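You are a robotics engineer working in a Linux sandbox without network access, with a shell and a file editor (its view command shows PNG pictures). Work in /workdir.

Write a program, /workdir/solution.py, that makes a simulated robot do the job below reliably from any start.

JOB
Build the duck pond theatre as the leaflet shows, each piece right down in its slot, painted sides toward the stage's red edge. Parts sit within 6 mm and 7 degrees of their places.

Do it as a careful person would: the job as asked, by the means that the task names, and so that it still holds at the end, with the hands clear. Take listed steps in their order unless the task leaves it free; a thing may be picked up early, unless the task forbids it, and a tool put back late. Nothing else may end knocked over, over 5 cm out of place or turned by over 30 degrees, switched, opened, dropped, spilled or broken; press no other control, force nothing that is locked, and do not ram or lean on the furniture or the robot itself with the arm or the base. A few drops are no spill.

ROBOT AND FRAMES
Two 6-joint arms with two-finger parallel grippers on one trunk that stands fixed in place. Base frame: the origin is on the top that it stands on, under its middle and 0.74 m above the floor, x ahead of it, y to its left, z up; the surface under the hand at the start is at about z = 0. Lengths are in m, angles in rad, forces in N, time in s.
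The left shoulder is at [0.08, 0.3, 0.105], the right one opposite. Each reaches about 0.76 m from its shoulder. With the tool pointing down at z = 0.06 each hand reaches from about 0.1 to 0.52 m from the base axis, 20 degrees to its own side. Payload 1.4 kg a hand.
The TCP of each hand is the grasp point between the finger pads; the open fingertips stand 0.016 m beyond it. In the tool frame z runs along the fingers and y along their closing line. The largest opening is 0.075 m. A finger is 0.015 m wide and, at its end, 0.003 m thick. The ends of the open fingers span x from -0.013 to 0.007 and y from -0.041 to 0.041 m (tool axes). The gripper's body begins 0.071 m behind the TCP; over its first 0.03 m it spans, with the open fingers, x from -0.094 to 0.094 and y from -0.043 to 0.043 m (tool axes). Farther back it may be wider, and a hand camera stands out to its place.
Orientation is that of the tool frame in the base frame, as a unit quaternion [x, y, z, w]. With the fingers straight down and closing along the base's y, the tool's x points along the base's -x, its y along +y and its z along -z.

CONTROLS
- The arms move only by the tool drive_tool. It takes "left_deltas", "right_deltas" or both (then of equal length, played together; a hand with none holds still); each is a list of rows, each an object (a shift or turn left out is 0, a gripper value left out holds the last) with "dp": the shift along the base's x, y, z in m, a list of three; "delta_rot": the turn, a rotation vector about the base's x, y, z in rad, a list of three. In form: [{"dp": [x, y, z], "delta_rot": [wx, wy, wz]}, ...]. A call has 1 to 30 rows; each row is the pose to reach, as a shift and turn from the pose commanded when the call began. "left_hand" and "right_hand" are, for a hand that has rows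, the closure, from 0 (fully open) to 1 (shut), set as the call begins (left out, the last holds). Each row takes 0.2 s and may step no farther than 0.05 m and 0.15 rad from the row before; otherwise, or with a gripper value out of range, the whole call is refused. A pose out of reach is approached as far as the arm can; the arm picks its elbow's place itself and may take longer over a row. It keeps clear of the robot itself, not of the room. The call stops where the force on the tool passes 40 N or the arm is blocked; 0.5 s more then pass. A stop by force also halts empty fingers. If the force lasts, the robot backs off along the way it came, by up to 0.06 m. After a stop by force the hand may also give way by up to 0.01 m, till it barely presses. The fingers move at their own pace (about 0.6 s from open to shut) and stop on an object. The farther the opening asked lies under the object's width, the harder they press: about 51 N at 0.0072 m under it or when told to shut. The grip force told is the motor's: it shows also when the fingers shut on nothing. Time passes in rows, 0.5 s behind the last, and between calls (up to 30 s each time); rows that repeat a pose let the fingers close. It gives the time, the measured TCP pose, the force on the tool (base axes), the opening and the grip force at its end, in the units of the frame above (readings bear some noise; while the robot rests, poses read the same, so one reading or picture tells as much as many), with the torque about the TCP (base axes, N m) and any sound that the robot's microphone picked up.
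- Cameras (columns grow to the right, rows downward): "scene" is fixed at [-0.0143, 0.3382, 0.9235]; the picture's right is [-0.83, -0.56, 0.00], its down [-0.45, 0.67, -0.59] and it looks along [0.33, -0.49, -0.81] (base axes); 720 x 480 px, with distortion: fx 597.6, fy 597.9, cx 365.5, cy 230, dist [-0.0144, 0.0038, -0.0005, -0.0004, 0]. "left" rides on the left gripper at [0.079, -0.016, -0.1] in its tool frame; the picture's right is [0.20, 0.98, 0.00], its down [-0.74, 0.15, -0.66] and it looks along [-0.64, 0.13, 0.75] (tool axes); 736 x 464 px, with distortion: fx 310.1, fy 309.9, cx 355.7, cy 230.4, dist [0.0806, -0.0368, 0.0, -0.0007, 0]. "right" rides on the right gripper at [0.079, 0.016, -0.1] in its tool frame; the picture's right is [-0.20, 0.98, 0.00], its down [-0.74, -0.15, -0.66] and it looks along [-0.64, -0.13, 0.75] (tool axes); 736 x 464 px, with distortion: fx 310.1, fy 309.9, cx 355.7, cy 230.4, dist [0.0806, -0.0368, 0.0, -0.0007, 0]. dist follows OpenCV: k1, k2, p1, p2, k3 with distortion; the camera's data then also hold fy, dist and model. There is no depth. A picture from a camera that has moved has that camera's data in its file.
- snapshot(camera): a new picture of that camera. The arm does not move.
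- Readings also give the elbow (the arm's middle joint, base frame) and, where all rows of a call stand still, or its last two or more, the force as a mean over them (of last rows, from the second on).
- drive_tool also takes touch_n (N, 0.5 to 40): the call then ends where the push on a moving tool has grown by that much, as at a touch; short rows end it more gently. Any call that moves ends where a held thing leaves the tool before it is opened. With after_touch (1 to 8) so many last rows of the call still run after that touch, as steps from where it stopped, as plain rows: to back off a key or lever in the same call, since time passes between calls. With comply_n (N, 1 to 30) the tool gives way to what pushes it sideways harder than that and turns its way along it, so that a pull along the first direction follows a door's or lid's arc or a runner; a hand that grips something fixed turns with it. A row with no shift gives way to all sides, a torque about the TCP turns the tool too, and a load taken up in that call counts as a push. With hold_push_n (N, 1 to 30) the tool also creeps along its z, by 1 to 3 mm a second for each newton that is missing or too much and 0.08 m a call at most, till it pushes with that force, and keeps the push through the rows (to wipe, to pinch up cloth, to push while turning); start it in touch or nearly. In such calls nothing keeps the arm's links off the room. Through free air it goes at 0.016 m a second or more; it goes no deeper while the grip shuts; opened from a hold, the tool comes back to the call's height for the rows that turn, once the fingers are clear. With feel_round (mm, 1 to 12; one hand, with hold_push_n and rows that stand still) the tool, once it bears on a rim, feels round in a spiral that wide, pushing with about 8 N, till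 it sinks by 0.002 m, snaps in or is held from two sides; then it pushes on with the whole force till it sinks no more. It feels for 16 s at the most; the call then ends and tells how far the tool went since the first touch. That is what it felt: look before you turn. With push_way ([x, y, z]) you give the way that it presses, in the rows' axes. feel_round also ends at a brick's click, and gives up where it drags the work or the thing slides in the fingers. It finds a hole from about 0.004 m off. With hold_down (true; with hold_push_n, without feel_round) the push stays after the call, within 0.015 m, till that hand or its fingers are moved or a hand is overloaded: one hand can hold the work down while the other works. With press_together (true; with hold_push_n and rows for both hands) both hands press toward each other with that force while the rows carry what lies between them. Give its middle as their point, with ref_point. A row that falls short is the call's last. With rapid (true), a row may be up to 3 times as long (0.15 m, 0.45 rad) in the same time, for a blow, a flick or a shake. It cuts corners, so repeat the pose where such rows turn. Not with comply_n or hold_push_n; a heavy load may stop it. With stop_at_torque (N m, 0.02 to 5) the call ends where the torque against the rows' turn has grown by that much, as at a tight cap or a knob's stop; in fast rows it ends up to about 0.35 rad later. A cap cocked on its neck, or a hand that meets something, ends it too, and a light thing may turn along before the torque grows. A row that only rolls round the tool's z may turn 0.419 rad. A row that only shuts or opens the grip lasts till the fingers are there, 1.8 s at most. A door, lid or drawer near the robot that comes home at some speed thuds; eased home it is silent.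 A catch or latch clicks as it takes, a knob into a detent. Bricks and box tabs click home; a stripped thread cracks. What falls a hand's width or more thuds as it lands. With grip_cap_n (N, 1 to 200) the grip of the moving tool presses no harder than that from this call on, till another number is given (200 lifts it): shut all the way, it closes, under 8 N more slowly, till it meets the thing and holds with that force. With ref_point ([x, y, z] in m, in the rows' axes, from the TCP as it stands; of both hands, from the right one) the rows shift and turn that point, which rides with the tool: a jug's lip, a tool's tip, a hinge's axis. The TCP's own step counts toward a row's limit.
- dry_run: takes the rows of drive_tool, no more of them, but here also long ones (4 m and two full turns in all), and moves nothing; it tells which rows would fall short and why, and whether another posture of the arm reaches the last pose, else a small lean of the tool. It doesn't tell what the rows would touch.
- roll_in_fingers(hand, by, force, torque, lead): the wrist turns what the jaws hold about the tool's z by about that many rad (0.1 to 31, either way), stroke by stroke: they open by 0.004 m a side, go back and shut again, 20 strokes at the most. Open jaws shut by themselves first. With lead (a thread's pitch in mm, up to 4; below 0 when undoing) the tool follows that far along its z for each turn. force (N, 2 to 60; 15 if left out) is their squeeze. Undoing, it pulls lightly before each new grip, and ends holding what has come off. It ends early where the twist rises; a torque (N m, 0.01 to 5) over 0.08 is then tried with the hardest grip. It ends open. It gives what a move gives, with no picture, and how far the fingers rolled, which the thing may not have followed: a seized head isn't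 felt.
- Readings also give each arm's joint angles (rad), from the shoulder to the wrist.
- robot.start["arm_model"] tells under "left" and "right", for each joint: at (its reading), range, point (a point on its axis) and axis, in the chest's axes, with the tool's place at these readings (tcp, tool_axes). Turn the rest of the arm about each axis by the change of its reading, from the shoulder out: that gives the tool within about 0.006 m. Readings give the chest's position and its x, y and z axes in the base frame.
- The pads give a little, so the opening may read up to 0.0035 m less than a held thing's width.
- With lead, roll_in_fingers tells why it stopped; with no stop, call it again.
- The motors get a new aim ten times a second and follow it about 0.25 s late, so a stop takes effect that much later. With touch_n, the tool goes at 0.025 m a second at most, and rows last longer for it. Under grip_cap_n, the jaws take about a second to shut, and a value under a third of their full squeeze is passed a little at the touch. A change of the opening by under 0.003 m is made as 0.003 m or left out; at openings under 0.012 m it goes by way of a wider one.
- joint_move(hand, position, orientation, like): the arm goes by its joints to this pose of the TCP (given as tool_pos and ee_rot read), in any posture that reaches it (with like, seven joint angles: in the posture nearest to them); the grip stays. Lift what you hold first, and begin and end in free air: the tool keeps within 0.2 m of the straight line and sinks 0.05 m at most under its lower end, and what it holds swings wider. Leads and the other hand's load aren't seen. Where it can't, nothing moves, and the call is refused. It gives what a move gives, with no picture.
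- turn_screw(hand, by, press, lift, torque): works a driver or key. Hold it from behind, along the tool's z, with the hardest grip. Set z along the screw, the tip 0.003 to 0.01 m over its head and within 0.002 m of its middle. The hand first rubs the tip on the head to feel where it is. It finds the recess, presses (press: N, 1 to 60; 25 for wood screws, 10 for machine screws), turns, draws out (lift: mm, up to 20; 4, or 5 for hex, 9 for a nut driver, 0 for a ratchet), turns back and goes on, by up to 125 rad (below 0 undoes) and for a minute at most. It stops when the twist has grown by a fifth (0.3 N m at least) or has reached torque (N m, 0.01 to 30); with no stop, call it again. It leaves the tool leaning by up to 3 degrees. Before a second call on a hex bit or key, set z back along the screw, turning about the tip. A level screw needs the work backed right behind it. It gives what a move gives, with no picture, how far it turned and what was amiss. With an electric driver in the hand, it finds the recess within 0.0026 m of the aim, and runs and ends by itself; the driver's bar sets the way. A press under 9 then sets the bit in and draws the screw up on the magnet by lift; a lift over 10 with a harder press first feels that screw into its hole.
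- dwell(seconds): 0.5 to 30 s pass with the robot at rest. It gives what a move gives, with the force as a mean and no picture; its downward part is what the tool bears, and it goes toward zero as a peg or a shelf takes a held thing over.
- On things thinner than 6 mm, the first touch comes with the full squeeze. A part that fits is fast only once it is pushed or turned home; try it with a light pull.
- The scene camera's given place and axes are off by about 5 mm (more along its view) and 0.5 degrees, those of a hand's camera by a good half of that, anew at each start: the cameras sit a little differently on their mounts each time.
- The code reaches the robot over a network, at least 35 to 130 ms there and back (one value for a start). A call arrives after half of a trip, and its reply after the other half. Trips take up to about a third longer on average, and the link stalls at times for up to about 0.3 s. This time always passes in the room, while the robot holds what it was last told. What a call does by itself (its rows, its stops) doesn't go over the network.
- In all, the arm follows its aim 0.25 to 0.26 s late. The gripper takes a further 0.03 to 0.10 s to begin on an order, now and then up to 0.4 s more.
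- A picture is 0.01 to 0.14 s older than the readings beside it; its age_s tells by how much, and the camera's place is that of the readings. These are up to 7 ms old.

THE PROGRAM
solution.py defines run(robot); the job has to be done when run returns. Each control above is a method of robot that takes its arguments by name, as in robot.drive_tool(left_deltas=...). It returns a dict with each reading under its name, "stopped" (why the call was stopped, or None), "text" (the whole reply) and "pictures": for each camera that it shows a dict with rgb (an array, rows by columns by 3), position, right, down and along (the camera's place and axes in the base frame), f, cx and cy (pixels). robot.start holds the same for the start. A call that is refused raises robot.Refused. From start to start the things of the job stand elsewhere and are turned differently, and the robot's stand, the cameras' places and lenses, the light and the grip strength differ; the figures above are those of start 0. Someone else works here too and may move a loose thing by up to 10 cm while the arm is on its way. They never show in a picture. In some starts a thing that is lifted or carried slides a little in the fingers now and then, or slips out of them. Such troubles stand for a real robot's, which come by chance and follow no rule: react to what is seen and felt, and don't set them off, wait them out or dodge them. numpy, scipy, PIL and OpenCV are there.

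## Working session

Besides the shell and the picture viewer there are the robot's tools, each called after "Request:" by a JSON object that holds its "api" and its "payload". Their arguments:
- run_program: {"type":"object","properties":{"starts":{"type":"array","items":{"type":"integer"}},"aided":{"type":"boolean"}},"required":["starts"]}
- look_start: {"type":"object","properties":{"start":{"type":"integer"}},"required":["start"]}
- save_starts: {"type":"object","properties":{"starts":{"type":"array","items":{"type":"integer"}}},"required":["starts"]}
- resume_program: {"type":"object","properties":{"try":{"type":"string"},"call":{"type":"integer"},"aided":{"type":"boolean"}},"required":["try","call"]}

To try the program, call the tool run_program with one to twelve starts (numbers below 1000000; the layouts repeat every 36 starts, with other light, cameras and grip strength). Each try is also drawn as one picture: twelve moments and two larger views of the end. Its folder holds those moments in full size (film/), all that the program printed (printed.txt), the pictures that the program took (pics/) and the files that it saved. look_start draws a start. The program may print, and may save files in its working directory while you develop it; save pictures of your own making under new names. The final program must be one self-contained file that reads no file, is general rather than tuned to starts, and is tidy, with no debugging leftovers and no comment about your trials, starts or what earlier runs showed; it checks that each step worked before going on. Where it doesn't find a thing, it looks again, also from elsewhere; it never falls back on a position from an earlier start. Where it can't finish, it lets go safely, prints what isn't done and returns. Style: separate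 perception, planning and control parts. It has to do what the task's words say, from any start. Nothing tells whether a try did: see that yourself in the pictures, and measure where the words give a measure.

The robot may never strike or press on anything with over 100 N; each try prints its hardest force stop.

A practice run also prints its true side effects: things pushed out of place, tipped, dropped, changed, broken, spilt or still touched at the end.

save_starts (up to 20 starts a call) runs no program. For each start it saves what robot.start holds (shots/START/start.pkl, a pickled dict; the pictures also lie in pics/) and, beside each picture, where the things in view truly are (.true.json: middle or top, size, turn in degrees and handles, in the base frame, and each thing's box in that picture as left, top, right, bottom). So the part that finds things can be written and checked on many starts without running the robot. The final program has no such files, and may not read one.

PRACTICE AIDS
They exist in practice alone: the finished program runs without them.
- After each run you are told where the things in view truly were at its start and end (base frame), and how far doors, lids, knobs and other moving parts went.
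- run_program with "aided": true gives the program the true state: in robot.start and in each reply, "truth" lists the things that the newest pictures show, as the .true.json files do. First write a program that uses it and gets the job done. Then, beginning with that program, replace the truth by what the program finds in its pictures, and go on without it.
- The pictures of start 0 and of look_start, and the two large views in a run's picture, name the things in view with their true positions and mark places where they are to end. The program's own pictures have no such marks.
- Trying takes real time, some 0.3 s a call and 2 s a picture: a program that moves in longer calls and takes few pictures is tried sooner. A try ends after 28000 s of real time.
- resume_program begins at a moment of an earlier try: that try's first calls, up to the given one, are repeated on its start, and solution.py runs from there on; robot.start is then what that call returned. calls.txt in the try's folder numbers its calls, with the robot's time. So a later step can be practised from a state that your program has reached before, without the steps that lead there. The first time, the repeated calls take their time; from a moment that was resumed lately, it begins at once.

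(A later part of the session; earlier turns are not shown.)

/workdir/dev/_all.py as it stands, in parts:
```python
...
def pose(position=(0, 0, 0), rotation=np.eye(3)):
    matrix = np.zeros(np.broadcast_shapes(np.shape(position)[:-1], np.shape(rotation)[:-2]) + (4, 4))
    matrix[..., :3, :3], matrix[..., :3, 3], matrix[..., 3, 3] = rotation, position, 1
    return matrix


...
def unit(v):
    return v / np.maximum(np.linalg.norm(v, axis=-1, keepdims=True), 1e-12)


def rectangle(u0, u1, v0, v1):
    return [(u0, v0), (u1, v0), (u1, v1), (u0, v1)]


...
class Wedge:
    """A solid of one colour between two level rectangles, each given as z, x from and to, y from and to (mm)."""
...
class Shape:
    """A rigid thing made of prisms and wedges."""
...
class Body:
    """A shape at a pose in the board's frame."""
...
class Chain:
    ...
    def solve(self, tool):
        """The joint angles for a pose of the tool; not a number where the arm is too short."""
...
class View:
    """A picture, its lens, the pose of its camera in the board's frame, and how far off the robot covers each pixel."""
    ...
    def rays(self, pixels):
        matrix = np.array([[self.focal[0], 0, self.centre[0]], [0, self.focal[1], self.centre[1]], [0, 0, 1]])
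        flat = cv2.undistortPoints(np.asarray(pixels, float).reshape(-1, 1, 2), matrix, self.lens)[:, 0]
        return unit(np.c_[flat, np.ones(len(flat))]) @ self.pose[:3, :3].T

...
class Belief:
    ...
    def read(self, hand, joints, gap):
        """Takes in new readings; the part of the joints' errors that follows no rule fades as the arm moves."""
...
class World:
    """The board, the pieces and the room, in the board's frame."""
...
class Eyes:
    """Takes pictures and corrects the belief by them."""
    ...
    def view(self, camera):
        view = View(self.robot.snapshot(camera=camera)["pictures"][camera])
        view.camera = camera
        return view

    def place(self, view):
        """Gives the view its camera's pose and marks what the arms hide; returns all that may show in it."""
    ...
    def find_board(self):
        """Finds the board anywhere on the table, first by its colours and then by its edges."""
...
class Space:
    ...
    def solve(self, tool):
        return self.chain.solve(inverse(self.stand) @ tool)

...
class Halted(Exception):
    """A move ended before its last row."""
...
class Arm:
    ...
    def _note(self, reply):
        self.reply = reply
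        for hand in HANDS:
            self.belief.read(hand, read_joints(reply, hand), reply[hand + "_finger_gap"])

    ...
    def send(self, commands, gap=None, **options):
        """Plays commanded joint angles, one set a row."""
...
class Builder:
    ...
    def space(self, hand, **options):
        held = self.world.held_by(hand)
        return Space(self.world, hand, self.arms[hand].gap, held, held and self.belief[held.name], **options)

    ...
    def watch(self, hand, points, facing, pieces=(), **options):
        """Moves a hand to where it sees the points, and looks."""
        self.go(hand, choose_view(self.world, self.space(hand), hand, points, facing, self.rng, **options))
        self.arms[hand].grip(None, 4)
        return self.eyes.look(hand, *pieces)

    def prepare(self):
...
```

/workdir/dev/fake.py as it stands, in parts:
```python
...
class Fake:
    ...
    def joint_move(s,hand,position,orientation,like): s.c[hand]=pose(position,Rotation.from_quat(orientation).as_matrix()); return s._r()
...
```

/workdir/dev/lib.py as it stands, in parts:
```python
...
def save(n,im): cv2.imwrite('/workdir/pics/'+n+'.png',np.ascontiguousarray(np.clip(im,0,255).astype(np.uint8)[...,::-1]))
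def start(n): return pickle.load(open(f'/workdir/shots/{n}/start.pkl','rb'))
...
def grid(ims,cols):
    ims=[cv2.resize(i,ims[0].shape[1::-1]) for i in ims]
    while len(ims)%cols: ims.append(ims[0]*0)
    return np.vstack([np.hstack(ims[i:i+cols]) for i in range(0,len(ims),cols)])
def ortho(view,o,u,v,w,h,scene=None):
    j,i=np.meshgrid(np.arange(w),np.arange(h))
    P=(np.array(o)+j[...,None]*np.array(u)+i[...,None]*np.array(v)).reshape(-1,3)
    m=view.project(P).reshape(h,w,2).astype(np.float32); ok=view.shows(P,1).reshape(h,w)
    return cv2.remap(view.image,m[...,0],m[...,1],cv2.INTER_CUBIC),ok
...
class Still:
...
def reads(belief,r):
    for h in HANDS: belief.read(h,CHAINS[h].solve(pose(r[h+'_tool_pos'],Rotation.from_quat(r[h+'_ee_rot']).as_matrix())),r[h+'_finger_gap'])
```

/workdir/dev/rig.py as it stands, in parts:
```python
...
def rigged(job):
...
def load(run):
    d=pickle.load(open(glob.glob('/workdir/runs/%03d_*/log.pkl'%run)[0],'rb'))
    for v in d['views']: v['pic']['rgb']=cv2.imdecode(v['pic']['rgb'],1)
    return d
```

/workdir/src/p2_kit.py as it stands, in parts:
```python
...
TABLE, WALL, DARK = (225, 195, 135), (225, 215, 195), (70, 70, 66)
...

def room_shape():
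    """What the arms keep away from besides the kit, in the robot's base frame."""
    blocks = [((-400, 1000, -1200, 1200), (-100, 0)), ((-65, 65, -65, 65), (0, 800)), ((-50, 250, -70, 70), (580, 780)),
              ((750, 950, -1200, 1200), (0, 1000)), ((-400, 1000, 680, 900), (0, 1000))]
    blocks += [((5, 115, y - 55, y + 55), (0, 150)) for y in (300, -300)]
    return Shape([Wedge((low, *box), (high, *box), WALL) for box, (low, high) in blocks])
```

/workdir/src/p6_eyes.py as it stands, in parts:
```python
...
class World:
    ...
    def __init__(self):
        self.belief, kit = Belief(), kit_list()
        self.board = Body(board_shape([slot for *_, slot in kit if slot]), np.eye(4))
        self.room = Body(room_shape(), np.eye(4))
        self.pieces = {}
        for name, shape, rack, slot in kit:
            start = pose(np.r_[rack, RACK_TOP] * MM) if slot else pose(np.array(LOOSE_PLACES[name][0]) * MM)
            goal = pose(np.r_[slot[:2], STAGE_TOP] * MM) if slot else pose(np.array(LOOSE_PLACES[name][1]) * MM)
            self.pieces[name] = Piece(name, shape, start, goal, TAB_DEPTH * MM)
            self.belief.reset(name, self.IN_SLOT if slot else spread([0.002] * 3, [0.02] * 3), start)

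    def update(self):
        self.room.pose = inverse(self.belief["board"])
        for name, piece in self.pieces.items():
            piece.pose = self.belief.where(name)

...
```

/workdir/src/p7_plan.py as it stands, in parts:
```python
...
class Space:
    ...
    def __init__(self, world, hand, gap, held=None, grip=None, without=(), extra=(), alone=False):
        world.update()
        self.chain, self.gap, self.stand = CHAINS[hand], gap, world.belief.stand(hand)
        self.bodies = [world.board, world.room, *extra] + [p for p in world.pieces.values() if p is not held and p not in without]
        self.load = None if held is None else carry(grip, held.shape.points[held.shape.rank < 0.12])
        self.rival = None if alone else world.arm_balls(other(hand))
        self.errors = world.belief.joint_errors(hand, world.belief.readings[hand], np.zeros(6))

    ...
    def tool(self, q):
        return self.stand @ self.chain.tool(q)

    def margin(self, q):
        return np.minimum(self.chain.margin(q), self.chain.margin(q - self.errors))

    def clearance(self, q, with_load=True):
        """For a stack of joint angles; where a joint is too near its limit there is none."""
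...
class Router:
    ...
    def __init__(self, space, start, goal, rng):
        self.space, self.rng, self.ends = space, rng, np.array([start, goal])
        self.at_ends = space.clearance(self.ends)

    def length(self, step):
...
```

View /workdir/pics/a.png

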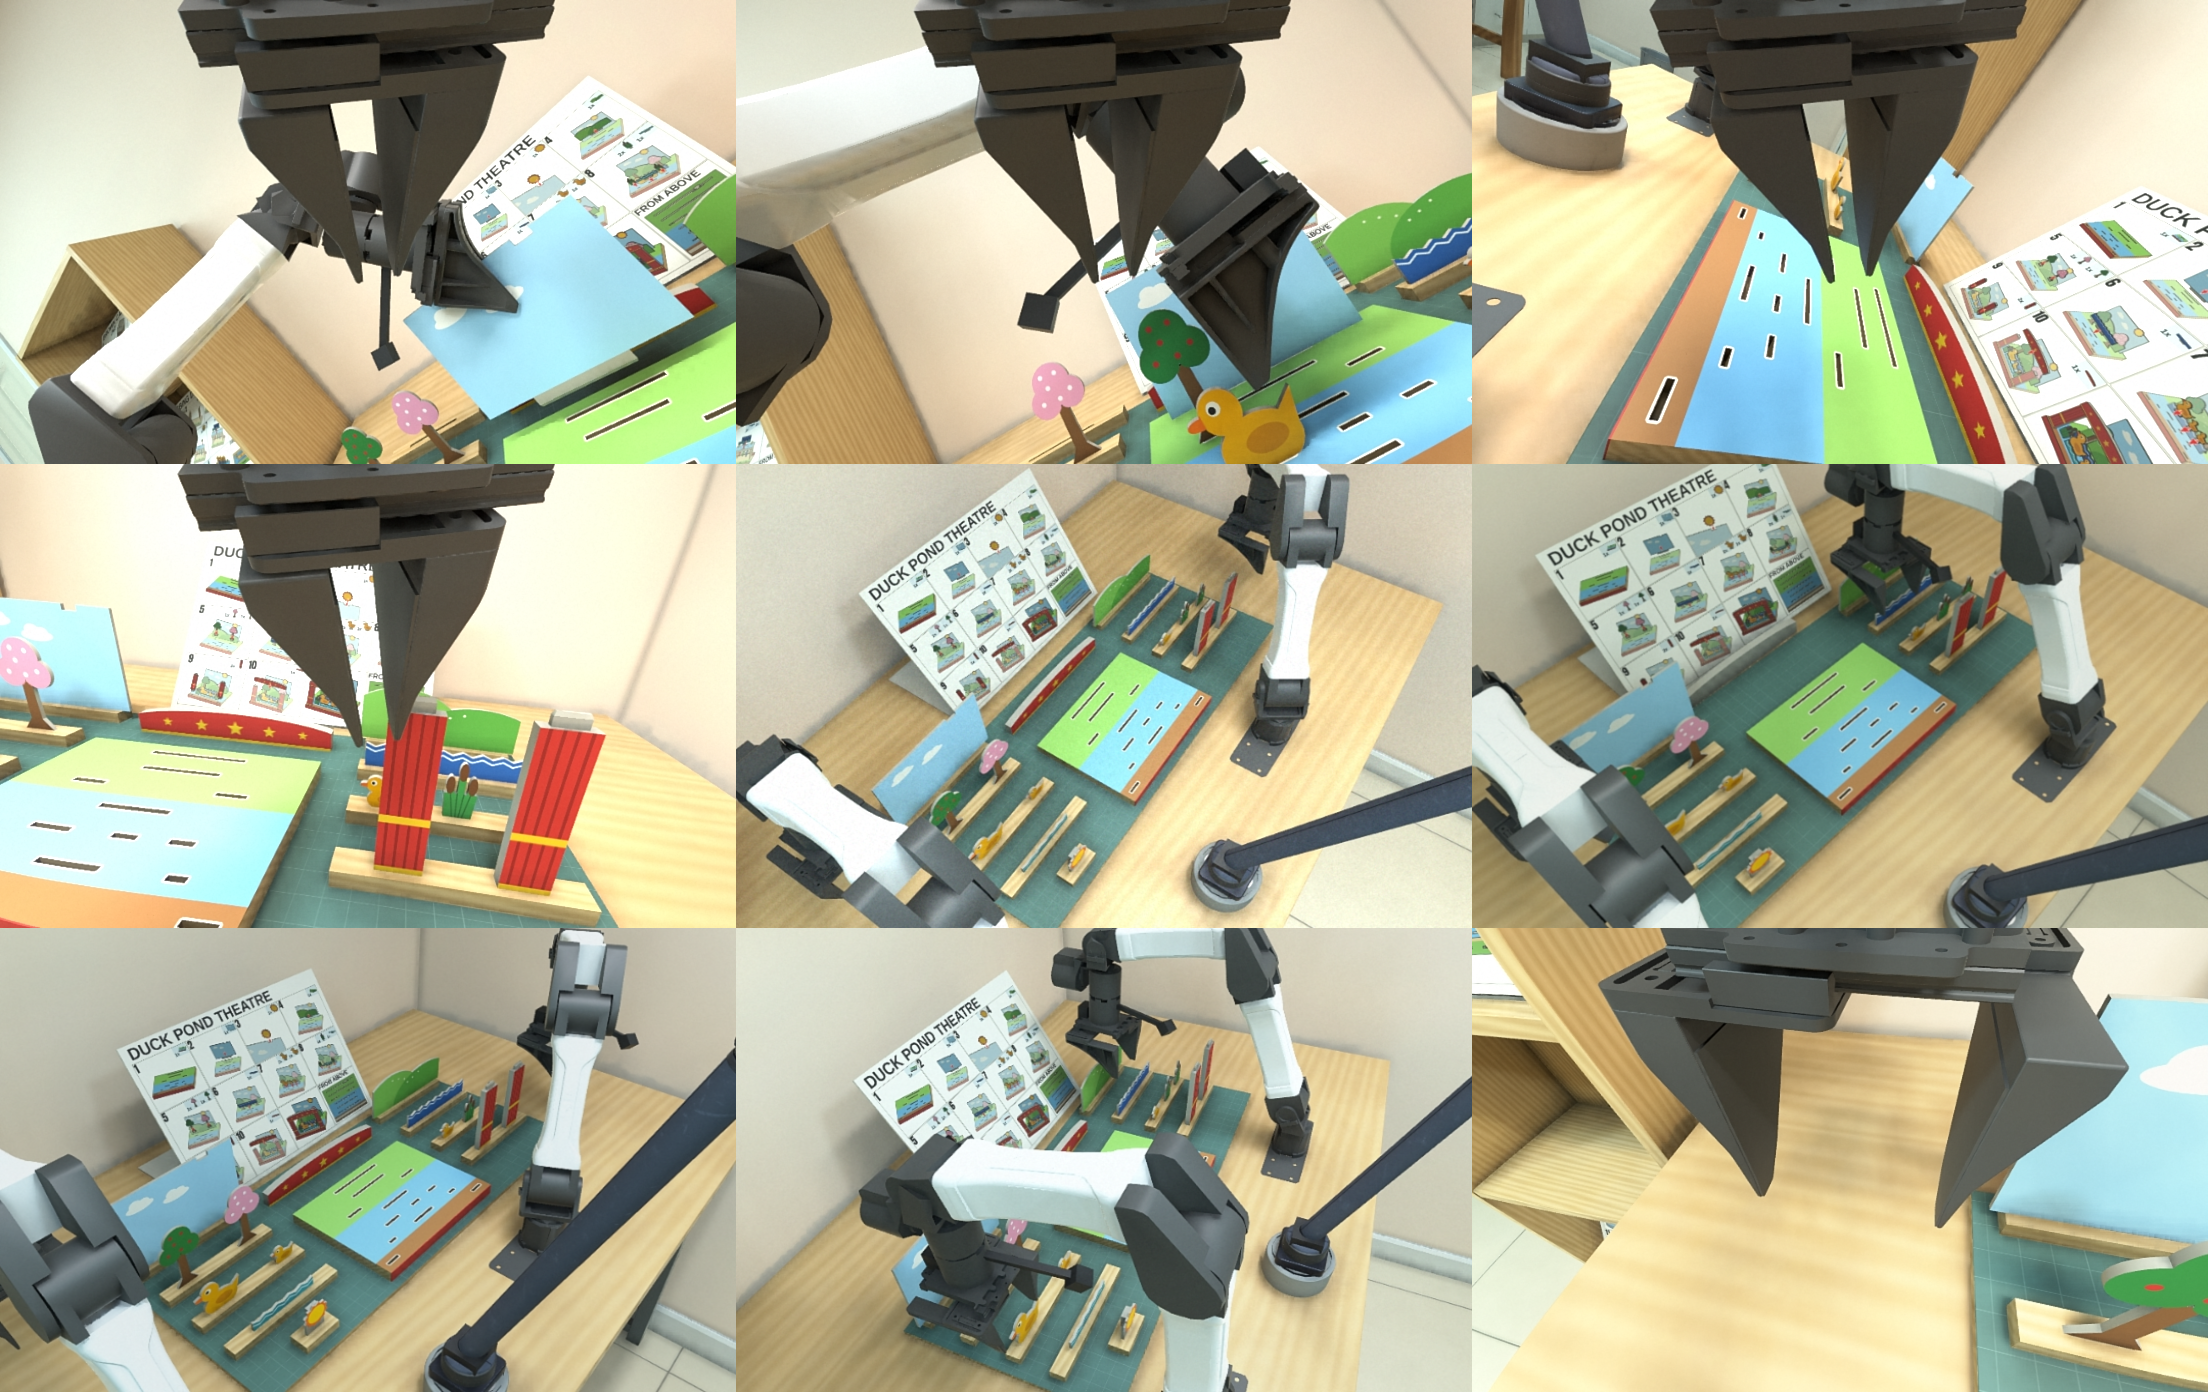

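```bash
cd /workdir; cat > dev/room.py <<'E'
import sys; sys.path.insert(0,'/workdir/dev')
from rig import *
def scene_view(n):
    w=World(); st=start(n); reads(w.belief,st); e=Eyes(Still(st),w); lib.REPORT=lambda *a:None
    assert e.find_board(); v=e.view('scene'); e.place(v); return v,w
def run_view(d,n):
    q=[q for q in d['views'] if q['n']==n][0]; v=View(q['pic']); v.pose=q['pose']; return v
def on(v,px,axis,val,flip=False):
    px=np.array([px],float)
    if flip: px=v.size-1-px
    r=v.rays(px)[0]; o=v.pose[:3,3]; return (o+r*(val/1000-o[axis])/r[axis])*1000
if __name__=='__main__':
    d=load(10); v=run_view(d,54)
    p=on(v,(350,418),2,0,True); print('back-left corner',p)
    for y in (p[1],590,600): print(y,[on(v,q,1,y,True) for q in ((68,243),(170,226),(350,418))])
    v=run_view(d,171); print(on(v,(1003-736,456),2,0,True),[on(v,q,1,595,True) for q in ((825-736,225),(736-736,420))])
    V={n:scene_view(n)[0] for n in (0,6,7,9)}
    sx=720/736; sy=480/464
    C={'TL':{0:(859,595),6:(1537,552),7:(118,1048),9:(854,1082)},'TR':{0:(1030,468),7:(311,969),9:(1003,958)},'BR':{0:(1098,603),6:(1830,592),7:(373,1103),9:(1081,1092)},'BL':{0:(948,711),6:(1622,693)}}
    off={0:(736,464),6:(1472,464),7:(0,928),9:(736,928)}
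    for k,c in C.items():
        A=np.zeros((3,3)); b=np.zeros(3); L=[]
        for n,px in c.items():
            r=V[n].rays([((px[0]-off[n][0])*sx,(px[1]-off[n][1])*sy)])[0]; P=np.eye(3)-np.outer(r,r); A+=P; b+=P@V[n].pose[:3,3]; L.append((P,V[n].pose[:3,3]))
        x=np.linalg.solve(A,b); print(k,x*1000,[round(1000*np.linalg.norm(P@(x-o)),1) for P,o in L])
    for n,pts in {0:[(1115,478),(1441,602),(1272,900),(760,770)],7:[(418,1010),(700,1128)],9:[(1390,1060)],6:[(2148,645)]}.items():
        print(n,[on(V[n],((p[0]-off[n][0])*sx,(p[1]-off[n][1])*sy),2,0).round() for p in pts])
E
python dev/room.py
```

```text
back-left corner [470.4897 674.1491   0.    ]
674.1491168715862 [array([214.0465, 674.1491, 781.5099]), array([449.4813, 674.1491, 770.923 ]), array([470.4897, 674.1491,  -0.    ])]
590 [array([162.3959, 590.    , 724.9862]), array([371.1604, 590.    , 715.5986]), array([389.7891, 590.    ,  32.0064])]
600 [array([168.5339, 600.    , 731.7033]), array([380.4678, 600.    , 722.1731]), array([399.3793, 600.    ,  28.2029])]
[326.222  442.9945   0.    ] [array([360.5284, 595.    , 570.8986]), array([116.8652, 595.    , 258.0862])]
TL [344.1386 201.6866 297.7436] [np.float64(24.6), np.float64(18.7), np.float64(16.7), np.float64(7.0)]
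TR [ 360.261  -220.7226  290.6522] [np.float64(10.2), np.float64(24.3), np.float64(14.8)]
BR [ 185.9033 -167.2345   69.5247] [np.float64(16.3), np.float64(15.6), np.float64(11.0), np.float64(3.2)]
BL [ 95.7705 271.2785 291.7881] [np.float64(13.1), np.float64(13.1)]
0 [array([ 455., -657.,    0.]), array([-377., -650.,    0.]), array([-352.,  148.,    0.]), array([471., 421.,  -0.])]
7 [array([ 438., -647.,    0.]), array([-298., -564.,    0.])]
9 [array([-383., -651.,    0.])]
6 [array([-251., -486.,    0.])]
```

```bash
cd /workdir; cat > /tmp/a.py <<'E'
import sys; sys.path.insert(0,'/workdir/dev')
from room import *
sx=720/736; sy=480/464
v,w=scene_view(0); f=lambda p:((p[0]-736)*sx,(p[1]-464)*sy)
BL=on(v,f((948,711)),2,3); BR=on(v,f((1098,603)),2,3); print(BL,BR)
TL=on(v,f((859,595)),1,BL[1]); TR=on(v,f((1030,468)),1,BR[1]); print(TL,TR)
ims=[]
o=np.array([BL[0],0,3])*MM; up=unit(np.array([TL[0]-BL[0],0,TL[2]-3]))
for n in (0,1,2,3,6,7,8,9,10,11,15,16,21,25,26,28,31,33,34,35):
    v,w=scene_view(n)
    im,ok=ortho(v,o+np.array([0,.25,0])+up*.36,(0,-1.5*MM,0),-up*1.5*MM,400,260); im=np.clip(im,0,255).astype(np.uint8)
    L=np.linalg.norm(TL-BL)
    cv2.rectangle(im,(int((250-BL[1])/1.5),int((360-L)/1.5)),(int((250-BR[1])/1.5),240),(255,0,255),1); cv2.putText(im,str(n),(5,18),0,.6,(255,0,0),2); ims.append(im)
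save('a',grid(ims,4))
E
python /tmp/a.py
```

```text
[289.6736 148.5456   3.    ] [ 224.6772 -241.1006    3.    ]
[406.0996 148.5456 249.2181] [ 368.5183 -241.1006  285.7365]
```

View /workdir/pics/a.png

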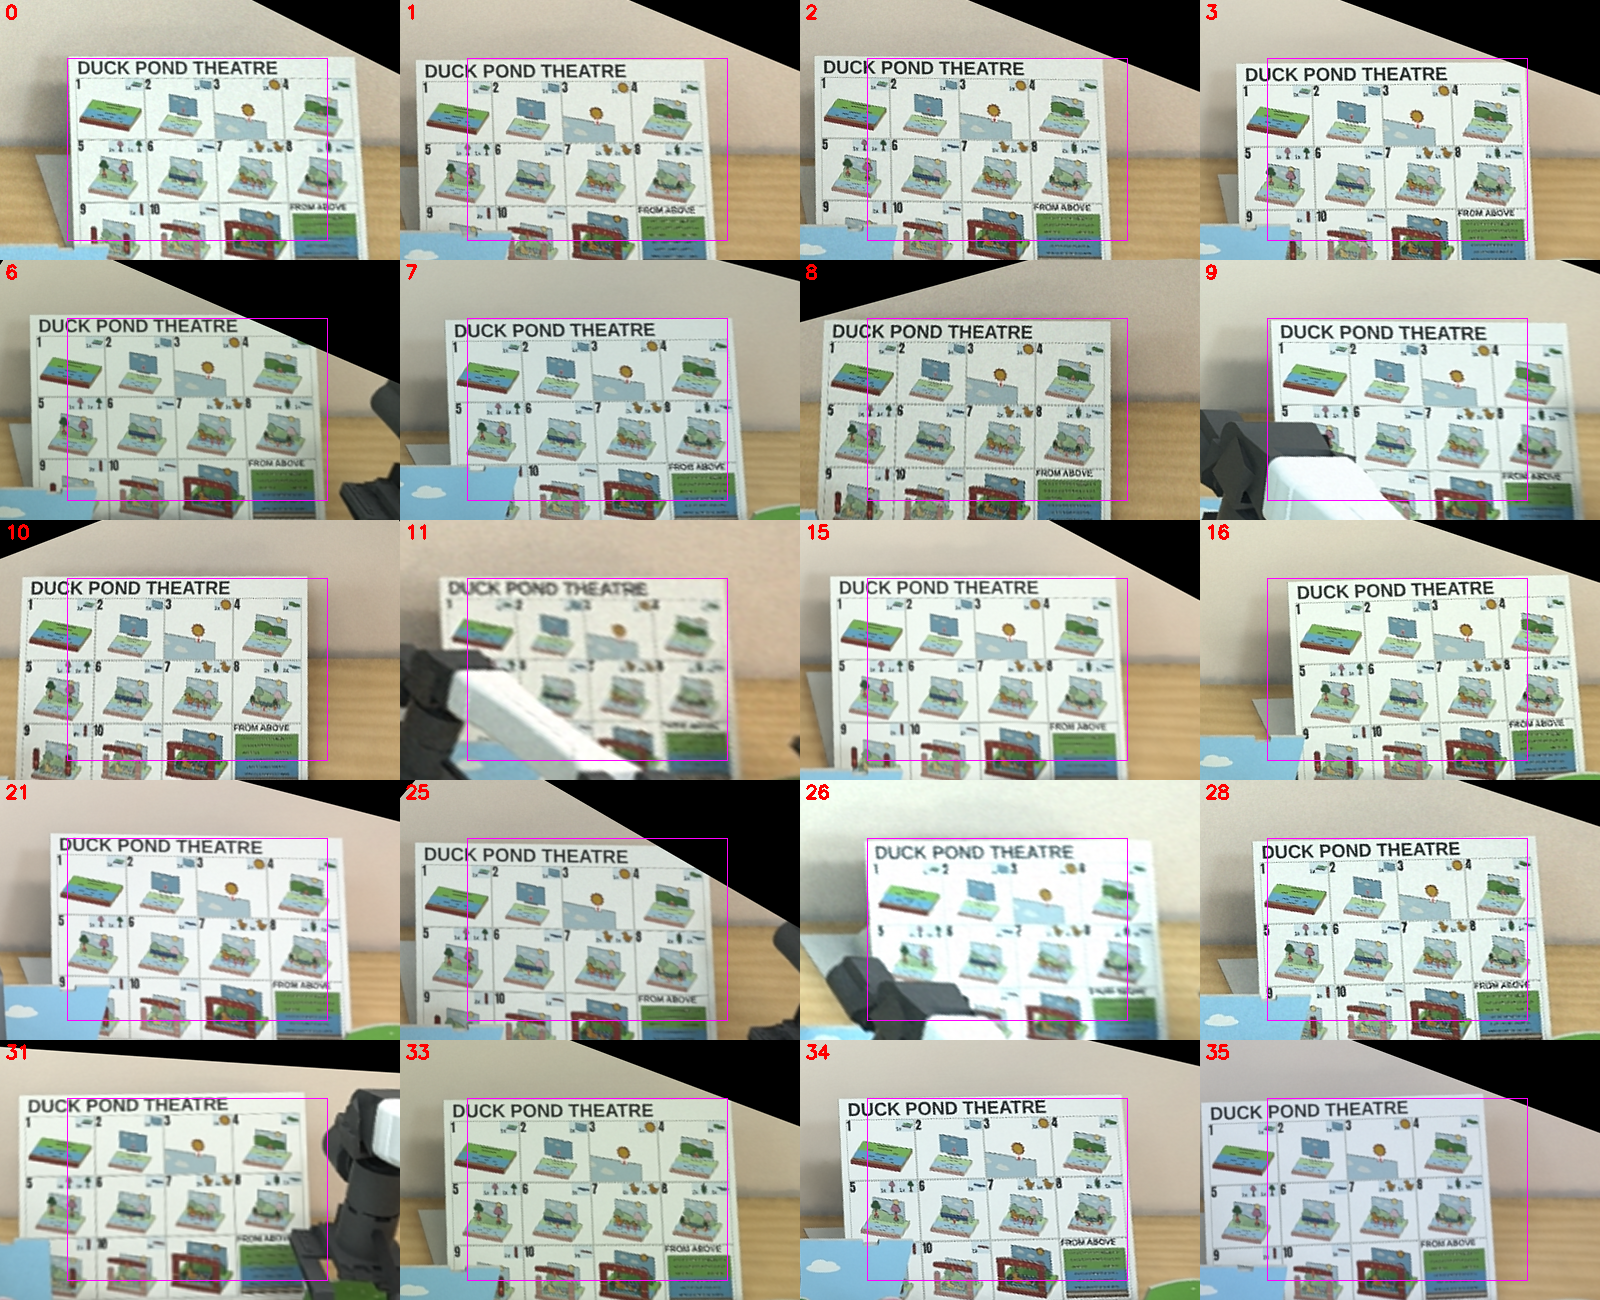

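```bash
cd /workdir; python - <<'E'
import re
s=open('src/p2_kit.py').read()
i=s.index('def room_shape')
s=s[:i]+'''def room_shape():
    """What the arms keep away from besides the kit: the table, the walls, the shelves and the leaflet's reach."""
    blocks = [((-900, 900, -1200, 1200), (-100, 0)), ((440, 700, -1200, 1200), (0, 1000)),
              ((-900, 700, -900, -635), (0, 1000)), ((130, 700, 580, 1500), (0, 1000))]
    leaflet = Wedge((0, 242, 500, -330, 310), (290, 360, 500, -330, 310), WALL)
    return Shape([Wedge((low, *box), (high, *box), WALL) for box, (low, high) in blocks] + [leaflet])


def trunk_shape():
    """The robot's mast, its head and its shoulders, in its base frame."""
    blocks = [((-65, 65, -65, 65), (0, 800)), ((-50, 250, -70, 70), (580, 780))]
    blocks += [((5, 115, y - 55, y + 55), (0, 150)) for y in (300, -300)]
    return Shape([Wedge((low, *box), (high, *box), DARK) for box, (low, high) in blocks])
'''
open('src/p2_kit.py','w').write(s)
s=open('src/p6_eyes.py').read()
s=s.replace("        self.room = Body(room_shape(), np.eye(4))\n","        self.room, self.trunk = Body(room_shape(), np.eye(4)), Body(trunk_shape(), np.eye(4))\n").replace("self.room.pose = inverse","self.trunk.pose = inverse")
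open('src/p6_eyes.py','w').write(s)
s=open('src/p7_plan.py').read()
s=s.replace("[world.board, world.room, *extra]","[world.board, world.room, world.trunk, *extra]")
s=s.replace("""        self.at_ends = space.clearance(self.ends)
""","""        space.LEAST_MARGIN = min(space.LEAST_MARGIN, space.margin(self.ends).min() - 0.005)
        self.at_ends = np.maximum(space.clearance(self.ends), -0.004)
""")
open('src/p7_plan.py','w').write(s)
E
cat > solution.py <<'E'
import sys; sys.path.insert(0,'/workdir/dev')
from rig import *
def job(b,spy):
    b.prepare(); W=b.world
    def blob(c,r): return np.array(list(itertools.product((-r,r),repeat=3)))+c
    sun=W.pieces['sun']; arch=W.pieces['arch']
    for f in ((-1,0,.3),(0,1,.3),(0,-1,.3),(1,-.5,.6),(0,0,1)): b.watch('left',blob(sun.pose[:3,3],.015),f,distance=.11,room=.012)
    for f in ((-1,-1,.3),(-.3,-1,.2)): b.watch('left',blob((.2,.62,.15),.05),f,distance=.45)
    b.watch('left',blob((.3,0,.13),.05),(-1,.7,.3),distance=.4)
    h='left'; a=b.arms[h]; c=a.chain
    def jm(q):
        T=c.tool(q); a._note(spy.joint_move(hand=h,position=T[:3,3].tolist(),like=np.insert(q,2,0).tolist(),orientation=Rotation.from_matrix(T[:3,:3]).as_quat().tolist())); a.command=q
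        if a.reply['stopped']: raise Halted('x')
    q0=np.array([0.95,0.68,0.85,0.95,1.3,0.3]); print(b.space(h).clearance(q0[None]))
    assert b.space(h).clearance(q0[None])[0]>.035
    b.go(h,q0)
    for mode in ('drive','joint'):
        for way in ([0,-.5,1,-.5,0,0],[0,0,1,-1,0,0],[0,1,0,0,0,0],[.3,0,0,0,.6,.6]):
            print(mode,way)
            for k in (4,1,1,1,.3,.3,.3,-4,-1,-1,-1,-1,-.3,-.3,-.3,0):
                q=a.command+np.array(way)*k*0.008; r=a.reading; t=a.reply['time_s']
                if mode=='drive': a.send([q]*3)
                else: jm(q)
                print('%4.1f %.1fs'%(k,a.reply['time_s']-t),' | '.join('%5.1f %5.1f'%(1000*(a.reading-r)[j],1000*(q-a.reading)[j]) for j in range(6)))
run=rigged(job)
E
python dev/fake.py 0 | tail -3
```

```text
 0.0 0.0s   0.0   0.0 |   0.0  -0.0 |   0.0   0.0 |   0.0   0.0 |   0.0   0.0 |   0.0  -0.0
calls 172 real 11 in calls 0 cpu 17
rows 651
```

```bash
cd /workdir; ls runs; head -20 solution.py | cut -c1-150
```

```text
002_start1
004_start0
005_start0
006_start0
007_start0
008_start0
009_start0
010_start0
011_start0
011_start1
011_start2
import sys; sys.path.insert(0,'/workdir/dev')
from rig import *
def job(b,spy):
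    b.prepare(); W=b.world
    def blob(c,r): return np.array(list(itertools.product((-r,r),repeat=3)))+c
    sun=W.pieces['sun']; arch=W.pieces['arch']
    for f in ((-1,0,.3),(0,1,.3),(0,-1,.3),(1,-.5,.6),(0,0,1)): b.watch('left',blob(sun.pose[:3,3],.015),f,distance=.11,room=.012)
    for f in ((-1,-1,.3),(-.3,-1,.2)): b.watch('left',blob((.2,.62,.15),.05),f,distance=.45)
    b.watch('left',blob((.3,0,.13),.05),(-1,.7,.3),distance=.4)
    h='left'; a=b.arms[h]; c=a.chain
    def jm(q):
        T=c.tool(q); a._note(spy.joint_move(hand=h,position=T[:3,3].tolist(),like=np.insert(q,2,0).tolist(),orientation=Rotation.from_matrix(T[:3,:3])
        if a.reply['stopped']: raise Halted('x')
    q0=np.array([0.95,0.68,0.85,0.95,1.3,0.3]); print(b.space(h).clearance(q0[None]))
    assert b.space(h).clearance(q0[None])[0]>.035
    b.go(h,q0)
    for mode in ('drive','joint'):
        for way in ([0,-.5,1,-.5,0,0],[0,0,1,-1,0,0],[0,1,0,0,0,0],[.3,0,0,0,.6,.6]):
            print(mode,way)
            for k in (4,1,1,1,.3,.3,.3,-4,-1,-1,-1,-1,-.3,-.3,-.3,0):
```

Request:
{"api": "run_program", "payload": {"starts": [0,7]}}

```text
start 0: the program ran to its end; ended at 129 s after 58 calls; force stops 0; side effects: none; picture: runs/012_start0/film.png
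truly, at the start (base frame, m): sky flat middle [0.459, 0.107, 0.088], turned -90.0 degrees; hill flat middle [0.459, -0.427, 0.056], turned -90.0 degrees; apple tree middle [0.389, 0.162, 0.073], turned -90.0 degrees; cherry tree middle [0.389, 0.052, 0.073], turned -90.0 degrees; long wave strip middle [0.389, -0.427, 0.032], turned -90.0 degrees; mother duck middle [0.319, 0.161, 0.046], turned -90.0 degrees; duckling middle [0.319, 0.046, 0.034], turned -90.0 degrees; duckling middle [0.319, -0.364, 0.034], turned -90.0 degrees; short wave strip middle [0.254, 0.107, 0.026], turned -90.0 degrees; reed clump middle [0.319, -0.435, 0.046], turned -90.0 degrees; reed clump middle [0.319, -0.5, 0.046], turned -90.0 degrees; card sun middle [0.196, 0.107, 0.059], turned -90.0 degrees; curtain pillar middle [0.254, -0.382, 0.087], turned -90.0 degrees; curtain pillar middle [0.254, -0.472, 0.087], turned -90.0 degrees; star arch middle [0.439, -0.16, 0.029], turned -90.0 degrees
truly, at the end (base frame, m): sky flat middle [0.459, 0.107, 0.088], turned -90.0 degrees; hill flat middle [0.459, -0.427, 0.056], turned -90.0 degrees; apple tree middle [0.389, 0.162, 0.073], turned -90.0 degrees; long wave strip middle [0.389, -0.427, 0.032], turned -90.0 degrees; duckling middle [0.319, 0.046, 0.034], turned -90.0 degrees; duckling middle [0.319, -0.364, 0.034], turned -90.0 degrees; short wave strip middle [0.254, 0.107, 0.026], turned -90.0 degrees; reed clump middle [0.319, -0.435, 0.046], turned -90.0 degrees; reed clump middle [0.319, -0.5, 0.046], turned -90.0 degrees; card sun middle [0.196, 0.107, 0.059], turned -90.0 degrees; curtain pillar middle [0.254, -0.382, 0.087], turned -90.0 degrees; curtain pillar middle [0.254, -0.472, 0.087], turned -90.0 degrees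; star arch middle [0.439, -0.16, 0.029], turned -90.0 degrees; theatre board middle [0.324, -0.16, 0.03], turned -90.0 degrees; theatre stage middle [0.277, -0.16, 0.019], turned -90.0 degrees
.2]
    look 15 left 49/0.76 52/0.58 try 0 [ 0.1 -0.1  0.1  0.1 -0.4  0.5]
    look 18 left 910/0.95 try 0 [ 0.6  0.9 -2.1 -2.4 -2.3  6. ]
    look 21 left 1268/0.96 try 0 [ 1.1  0.1 -0.3 -1.1  0.4  1.4]
    look 25 right 1212/0.88 try 0 [ -4.4  -8.6  -1.6  33.2 -24.6 -30.3]
    look 27 right 70/0.93 54/0.69 try 0 [ 0.2 -0.4  0.1 -1.2 -0.7 -2.9]
    look 30 right 1002/0.82 try 0 [ 1.3  2.   0.6 -3.4 10.4  0.5]
    look 33 right 868/0.90 try 0 [ -1.1  -1.5   2.9  -7.2 -10.3 -10.9]
    look 37 left 1224/0.95 try 0 [ 0.5 -0.3  0.3 -0.1 -2.2  1.5]
    look 40 left 669/0.90 try 0 [ 0.  -0.2 -2.  -2.8  0.2  2.8]
    look 44 left 813/0.96 try 0 [-0.7 -0.5  0.4  0.2  0.1 -1.4]
    look 47 left 460/0.87 try 0 [ 1.5  0.3 -0.3  0.   4.   1.4]
    look 51 left 1276/0.96 try 0 [ 0.2 -0.4  0.2 -0.6  0.9 -2.9]
    look 54 left 74/0.97 try 0 [-0.3 -0.2 -0.  -1.5  1.9 -1.1]
    look 57 left 0/0.00 try 2 [0. 0. 0. 0. 0. 0.]
Traceback (most recent call last):
  File "/workdir/dev/rig.py", line 35, in run
    spy.b=b=Builder(spy); job(b,spy)
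                          ~~~^^^^^^^
  File "solution.py", line 9, in job
    b.watch('left',blob((.3,0,.13),.05),(-1,.7,.3),distance=.4)
    ~~~~~~~^^^^^^^^^^^^^^^^^^^^^^^^^^^^^^^^^^^^^^^^^^^^^^^^^^^^
  File "/workdir/dev/_all.py", line 1456, in watch
    self.go(hand, choose_view(self.world, self.space(hand), hand, points, facing, self.rng, **options))
    ~~~~~~~^^^^^^^^^^^^^^^^^^^^^^^^^^^^^^^^^^^^^^^^^^^^^^^^^^^^^^^^^^^^^^^^^^^^^^^^^^^^^^^^^^^^^^^^^^^^
  File "/workdir/dev/_all.py", line 1448, in go
    self.arms[hand].travel(space, path)
    ~~~~~~~~~~~~~~~~~~~~~~^^^^^^^^^^^^^
  File "/workdir/dev/_all.py", line 1380, in travel
    self.send(rows - self.belief.joint_errors(self.hand, rows, np.zeros(6)))
    ~~~~~~~~~^^^^^^^^^^^^^^^^^^^^^^^^^^^^^^^^^^^^^^^^^^^^^^^^^^^^^^^^^^^^^^^
  File "/workdir/dev/_all.py", line 1357, in send
    self._note(self.robot.drive_tool(**{self.hand + "_deltas": rows}, **options))
               ~~~~~~~~~~~~~~~~~~~~~^^^^^^^^^^^^^^^^^^^^^^^^^^^^^^^^^^^^^^^^^^^^
  File "/workdir/dev/rig.py", line 9, in call
    t=time.time(); r=getattr(s.r,name)(**kw); s.n+=1; s.t+=time.time()-t
                     ~~~~~~~~~~~~~~~~~^^^^^^
Refused: row 1 steps farther than a row can; nothing moved
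calls 57 real 141 in calls 125 cpu 17

start 7: the program ran to its end; ended at 260 s after 190 calls; force stops 0; side effects: none; picture: runs/012_start7/film.png
truly, at the start (base frame, m): sky flat middle [0.459, 0.057, 0.088], turned -90.0 degrees; hill flat middle [0.459, -0.477, 0.056], turned -90.0 degrees; apple tree middle [0.389, 0.112, 0.073], turned -90.0 degrees; cherry tree middle [0.389, 0.002, 0.073], turned -90.0 degrees; long wave strip middle [0.389, -0.477, 0.032], turned -90.0 degrees; mother duck middle [0.319, 0.111, 0.046], turned -90.0 degrees; duckling middle [0.319, -0.004, 0.034], turned -90.0 degrees; duckling middle [0.319, -0.414, 0.034], turned -90.0 degrees; short wave strip middle [0.254, 0.057, 0.026], turned -90.0 degrees; reed clump middle [0.319, -0.485, 0.046], turned -90.0 degrees; card sun middle [0.196, 0.057, 0.059], turned -90.0 degrees; curtain pillar middle [0.254, -0.432, 0.087], turned -90.0 degrees; curtain pillar middle [0.254, -0.522, 0.087], turned -90.0 degrees; star arch middle [0.439, -0.21, 0.029], turned -90.0 degrees; theatre stage middle [0.277, -0.21, 0.019], turned -90.0 degrees
truly, at the end (base frame, m): sky flat middle [0.459, 0.057, 0.088], turned -90.0 degrees; hill flat middle [0.459, -0.477, 0.056], turned -90.0 degrees; apple tree middle [0.389, 0.112, 0.073], turned -90.0 degrees; cherry tree middle [0.389, 0.002, 0.073], turned -90.0 degrees; long wave strip middle [0.389, -0.477, 0.032], turned -90.0 degrees; mother duck middle [0.319, 0.111, 0.046], turned -90.0 degrees; duckling middle [0.319, -0.004, 0.034], turned -90.0 degrees; duckling middle [0.319, -0.414, 0.034], turned -90.0 degrees; short wave strip middle [0.254, 0.057, 0.026], turned -90.0 degrees; reed clump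 middle [0.319, -0.485, 0.046], turned -90.0 degrees; card sun middle [0.196, 0.057, 0.059], turned -90.0 degrees; curtain pillar middle [0.254, -0.432, 0.087], turned -90.0 degrees; curtain pillar middle [0.254, -0.522, 0.087], turned -90.0 degrees; star arch middle [0.439, -0.21, 0.029], turned -90.0 degrees; theatre stage middle [0.277, -0.21, 0.019], turned -90.0 degrees; theatre board middle [0.324, -0.21, 0.03], turned -90.0 degrees
0.2   3.7 |  -0.1  -8.0 |  -0.1  -7.5
 0.3 0.8s  -0.4  -2.7 |  -1.4  27.2 |   3.3 -11.0 |  -3.1   6.8 |  -2.7  -5.3 |  -2.0  -5.5
-4.0 0.7s  -0.4  -2.3 |  -2.5  -2.3 |   0.0 -11.1 |   0.6   6.2 |   1.4  -6.8 |   1.3  -6.9
-1.0 0.8s  -0.4  -1.9 |   1.8 -12.0 | -10.2  -0.8 |   5.7   0.5 |  -1.5  -5.2 |  -2.2  -4.7
-1.0 0.8s   0.2  -2.1 |   1.4 -21.4 | -13.5  12.7 |  10.7 -10.2 |   2.2  -7.5 |   2.3  -7.0
-1.0 0.8s  -0.5  -1.6 |   1.1 -30.5 |  -0.5  13.2 |   1.5 -11.7 |  -2.0  -5.5 |  -2.1  -4.9
-1.0 0.7s   1.0  -2.6 |  -2.6 -35.8 |   3.2   9.9 |  -2.9  -8.8 |   1.4  -6.9 |   0.1  -5.0
-0.3 0.8s  -0.7  -1.9 |  -0.6 -37.7 |   0.6   9.4 |   0.2  -9.0 |  -0.4  -6.4 |  -0.6  -4.5
-0.3 0.7s  -0.2  -1.7 | -13.4 -26.7 |   7.6   1.8 |  -3.7  -5.3 |   1.6  -8.0 |   1.7  -6.2
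-0.3 0.8s   0.1  -1.8 |  -3.6 -25.5 |   3.3  -1.5 |  -3.0  -2.3 |  -0.7  -7.3 |   0.0  -6.3
 0.0 0.8s   0.0  -1.8 |   0.0 -25.5 |   0.0  -1.5 |   0.0  -2.3 |   0.0  -7.3 |   0.0  -6.3
joint [0.3, 0, 0, 0, 0.6, 0.6]
 4.0 0.7s   4.5   3.4 |   2.3 -27.8 |  -5.3   3.8 |   4.1  -6.4 |   1.1  10.7 |   1.9  11.1
 1.0 0.8s   1.4   4.4 |  -1.8 -25.9 |   2.6   1.3 |  -1.8  -4.6 |   8.7   6.8 |   5.9  10.0
 1.0 0.8s  -0.7   7.5 |  -1.0 -25.0 |   2.3  -1.0 |  -1.6  -3.0 |   0.1  11.5 |   1.3  13.5
 1.0 0.7s   3.1   6.8 |  -0.2 -24.7 |   0.0  -1.0 |  -0.1  -2.9 |   9.2   7.1 |   9.3   9.0
 0.3 0.8s   0.4   7.1 |   2.1 -26.8 |  -4.4   3.4 |   3.5  -6.4 |   1.7   6.8 |  -0.4  10.9
 0.3 0.8s   0.0   7.9 |   0.2 -27.1 |  -0.8   4.2 |   0.6  -6.9 |   0.0   8.2 |   0.0  12.3
 0.3 0.7s   0.4   8.2 |   0.9 -27.9 |  -1.9   6.1 |   0.9  -7.9 |   0.3   9.4 |   0.3  13.4
-4.0 0.8s  -1.6   0.2 |  -4.4 -23.5 |   8.2  -2.1 |  -5.4  -2.4 |   0.7 -10.5 |   0.3  -6.1
-1.0 0.8s  -2.6   0.3 |  -0.2 -23.3 |   0.3  -2.4 |  -0.5  -2.0 |  -5.7  -9.6 |  -0.4 -10.6
-1.0 0.7s  -1.4  -0.7 |  -1.9 -21.4 |   2.7  -5.1 |  -2.6   0.7 |  -5.4  -9.0 |  -3.9 -11.5
-1.0 0.8s   0.4  -3.5 |   1.5 -22.9 |  -4.3  -0.8 |   2.7  -2.0 |   1.3 -15.1 |  -4.8 -11.4
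-1.0 0.7s  -1.1  -4.9 |   1.3 -24.2 |  -2.5   1.7 |   1.0  -3.0 | -10.0  -9.9 |  -4.9 -11.4
-0.3 0.8s   0.2  -5.8 |  -0.2 -24.0 |  -0.1   1.8 |   0.2  -3.3 |   0.1 -11.5 |   0.1 -12.9
-0.3 0.8s  -0.3  -6.2 |  -0.1 -23.9 |   0.2   1.5 |  -0.0  -3.2 |  -0.2 -12.7 |  -0.2 -14.1
-0.3 0.7s   0.0  -6.9 |   0.4 -24.3 |  -1.6   3.1 |   1.1  -4.4 |   0.0 -14.2 |   0.0 -15.6
 0.0 0.8s  -0.7  -6.2 |  -1.1 -23.2 |   2.3   0.8 |  -2.2  -2.1 |  -1.9 -12.2 |   0.1 -15.7
calls 190 real 255 in calls 239 cpu 17
```

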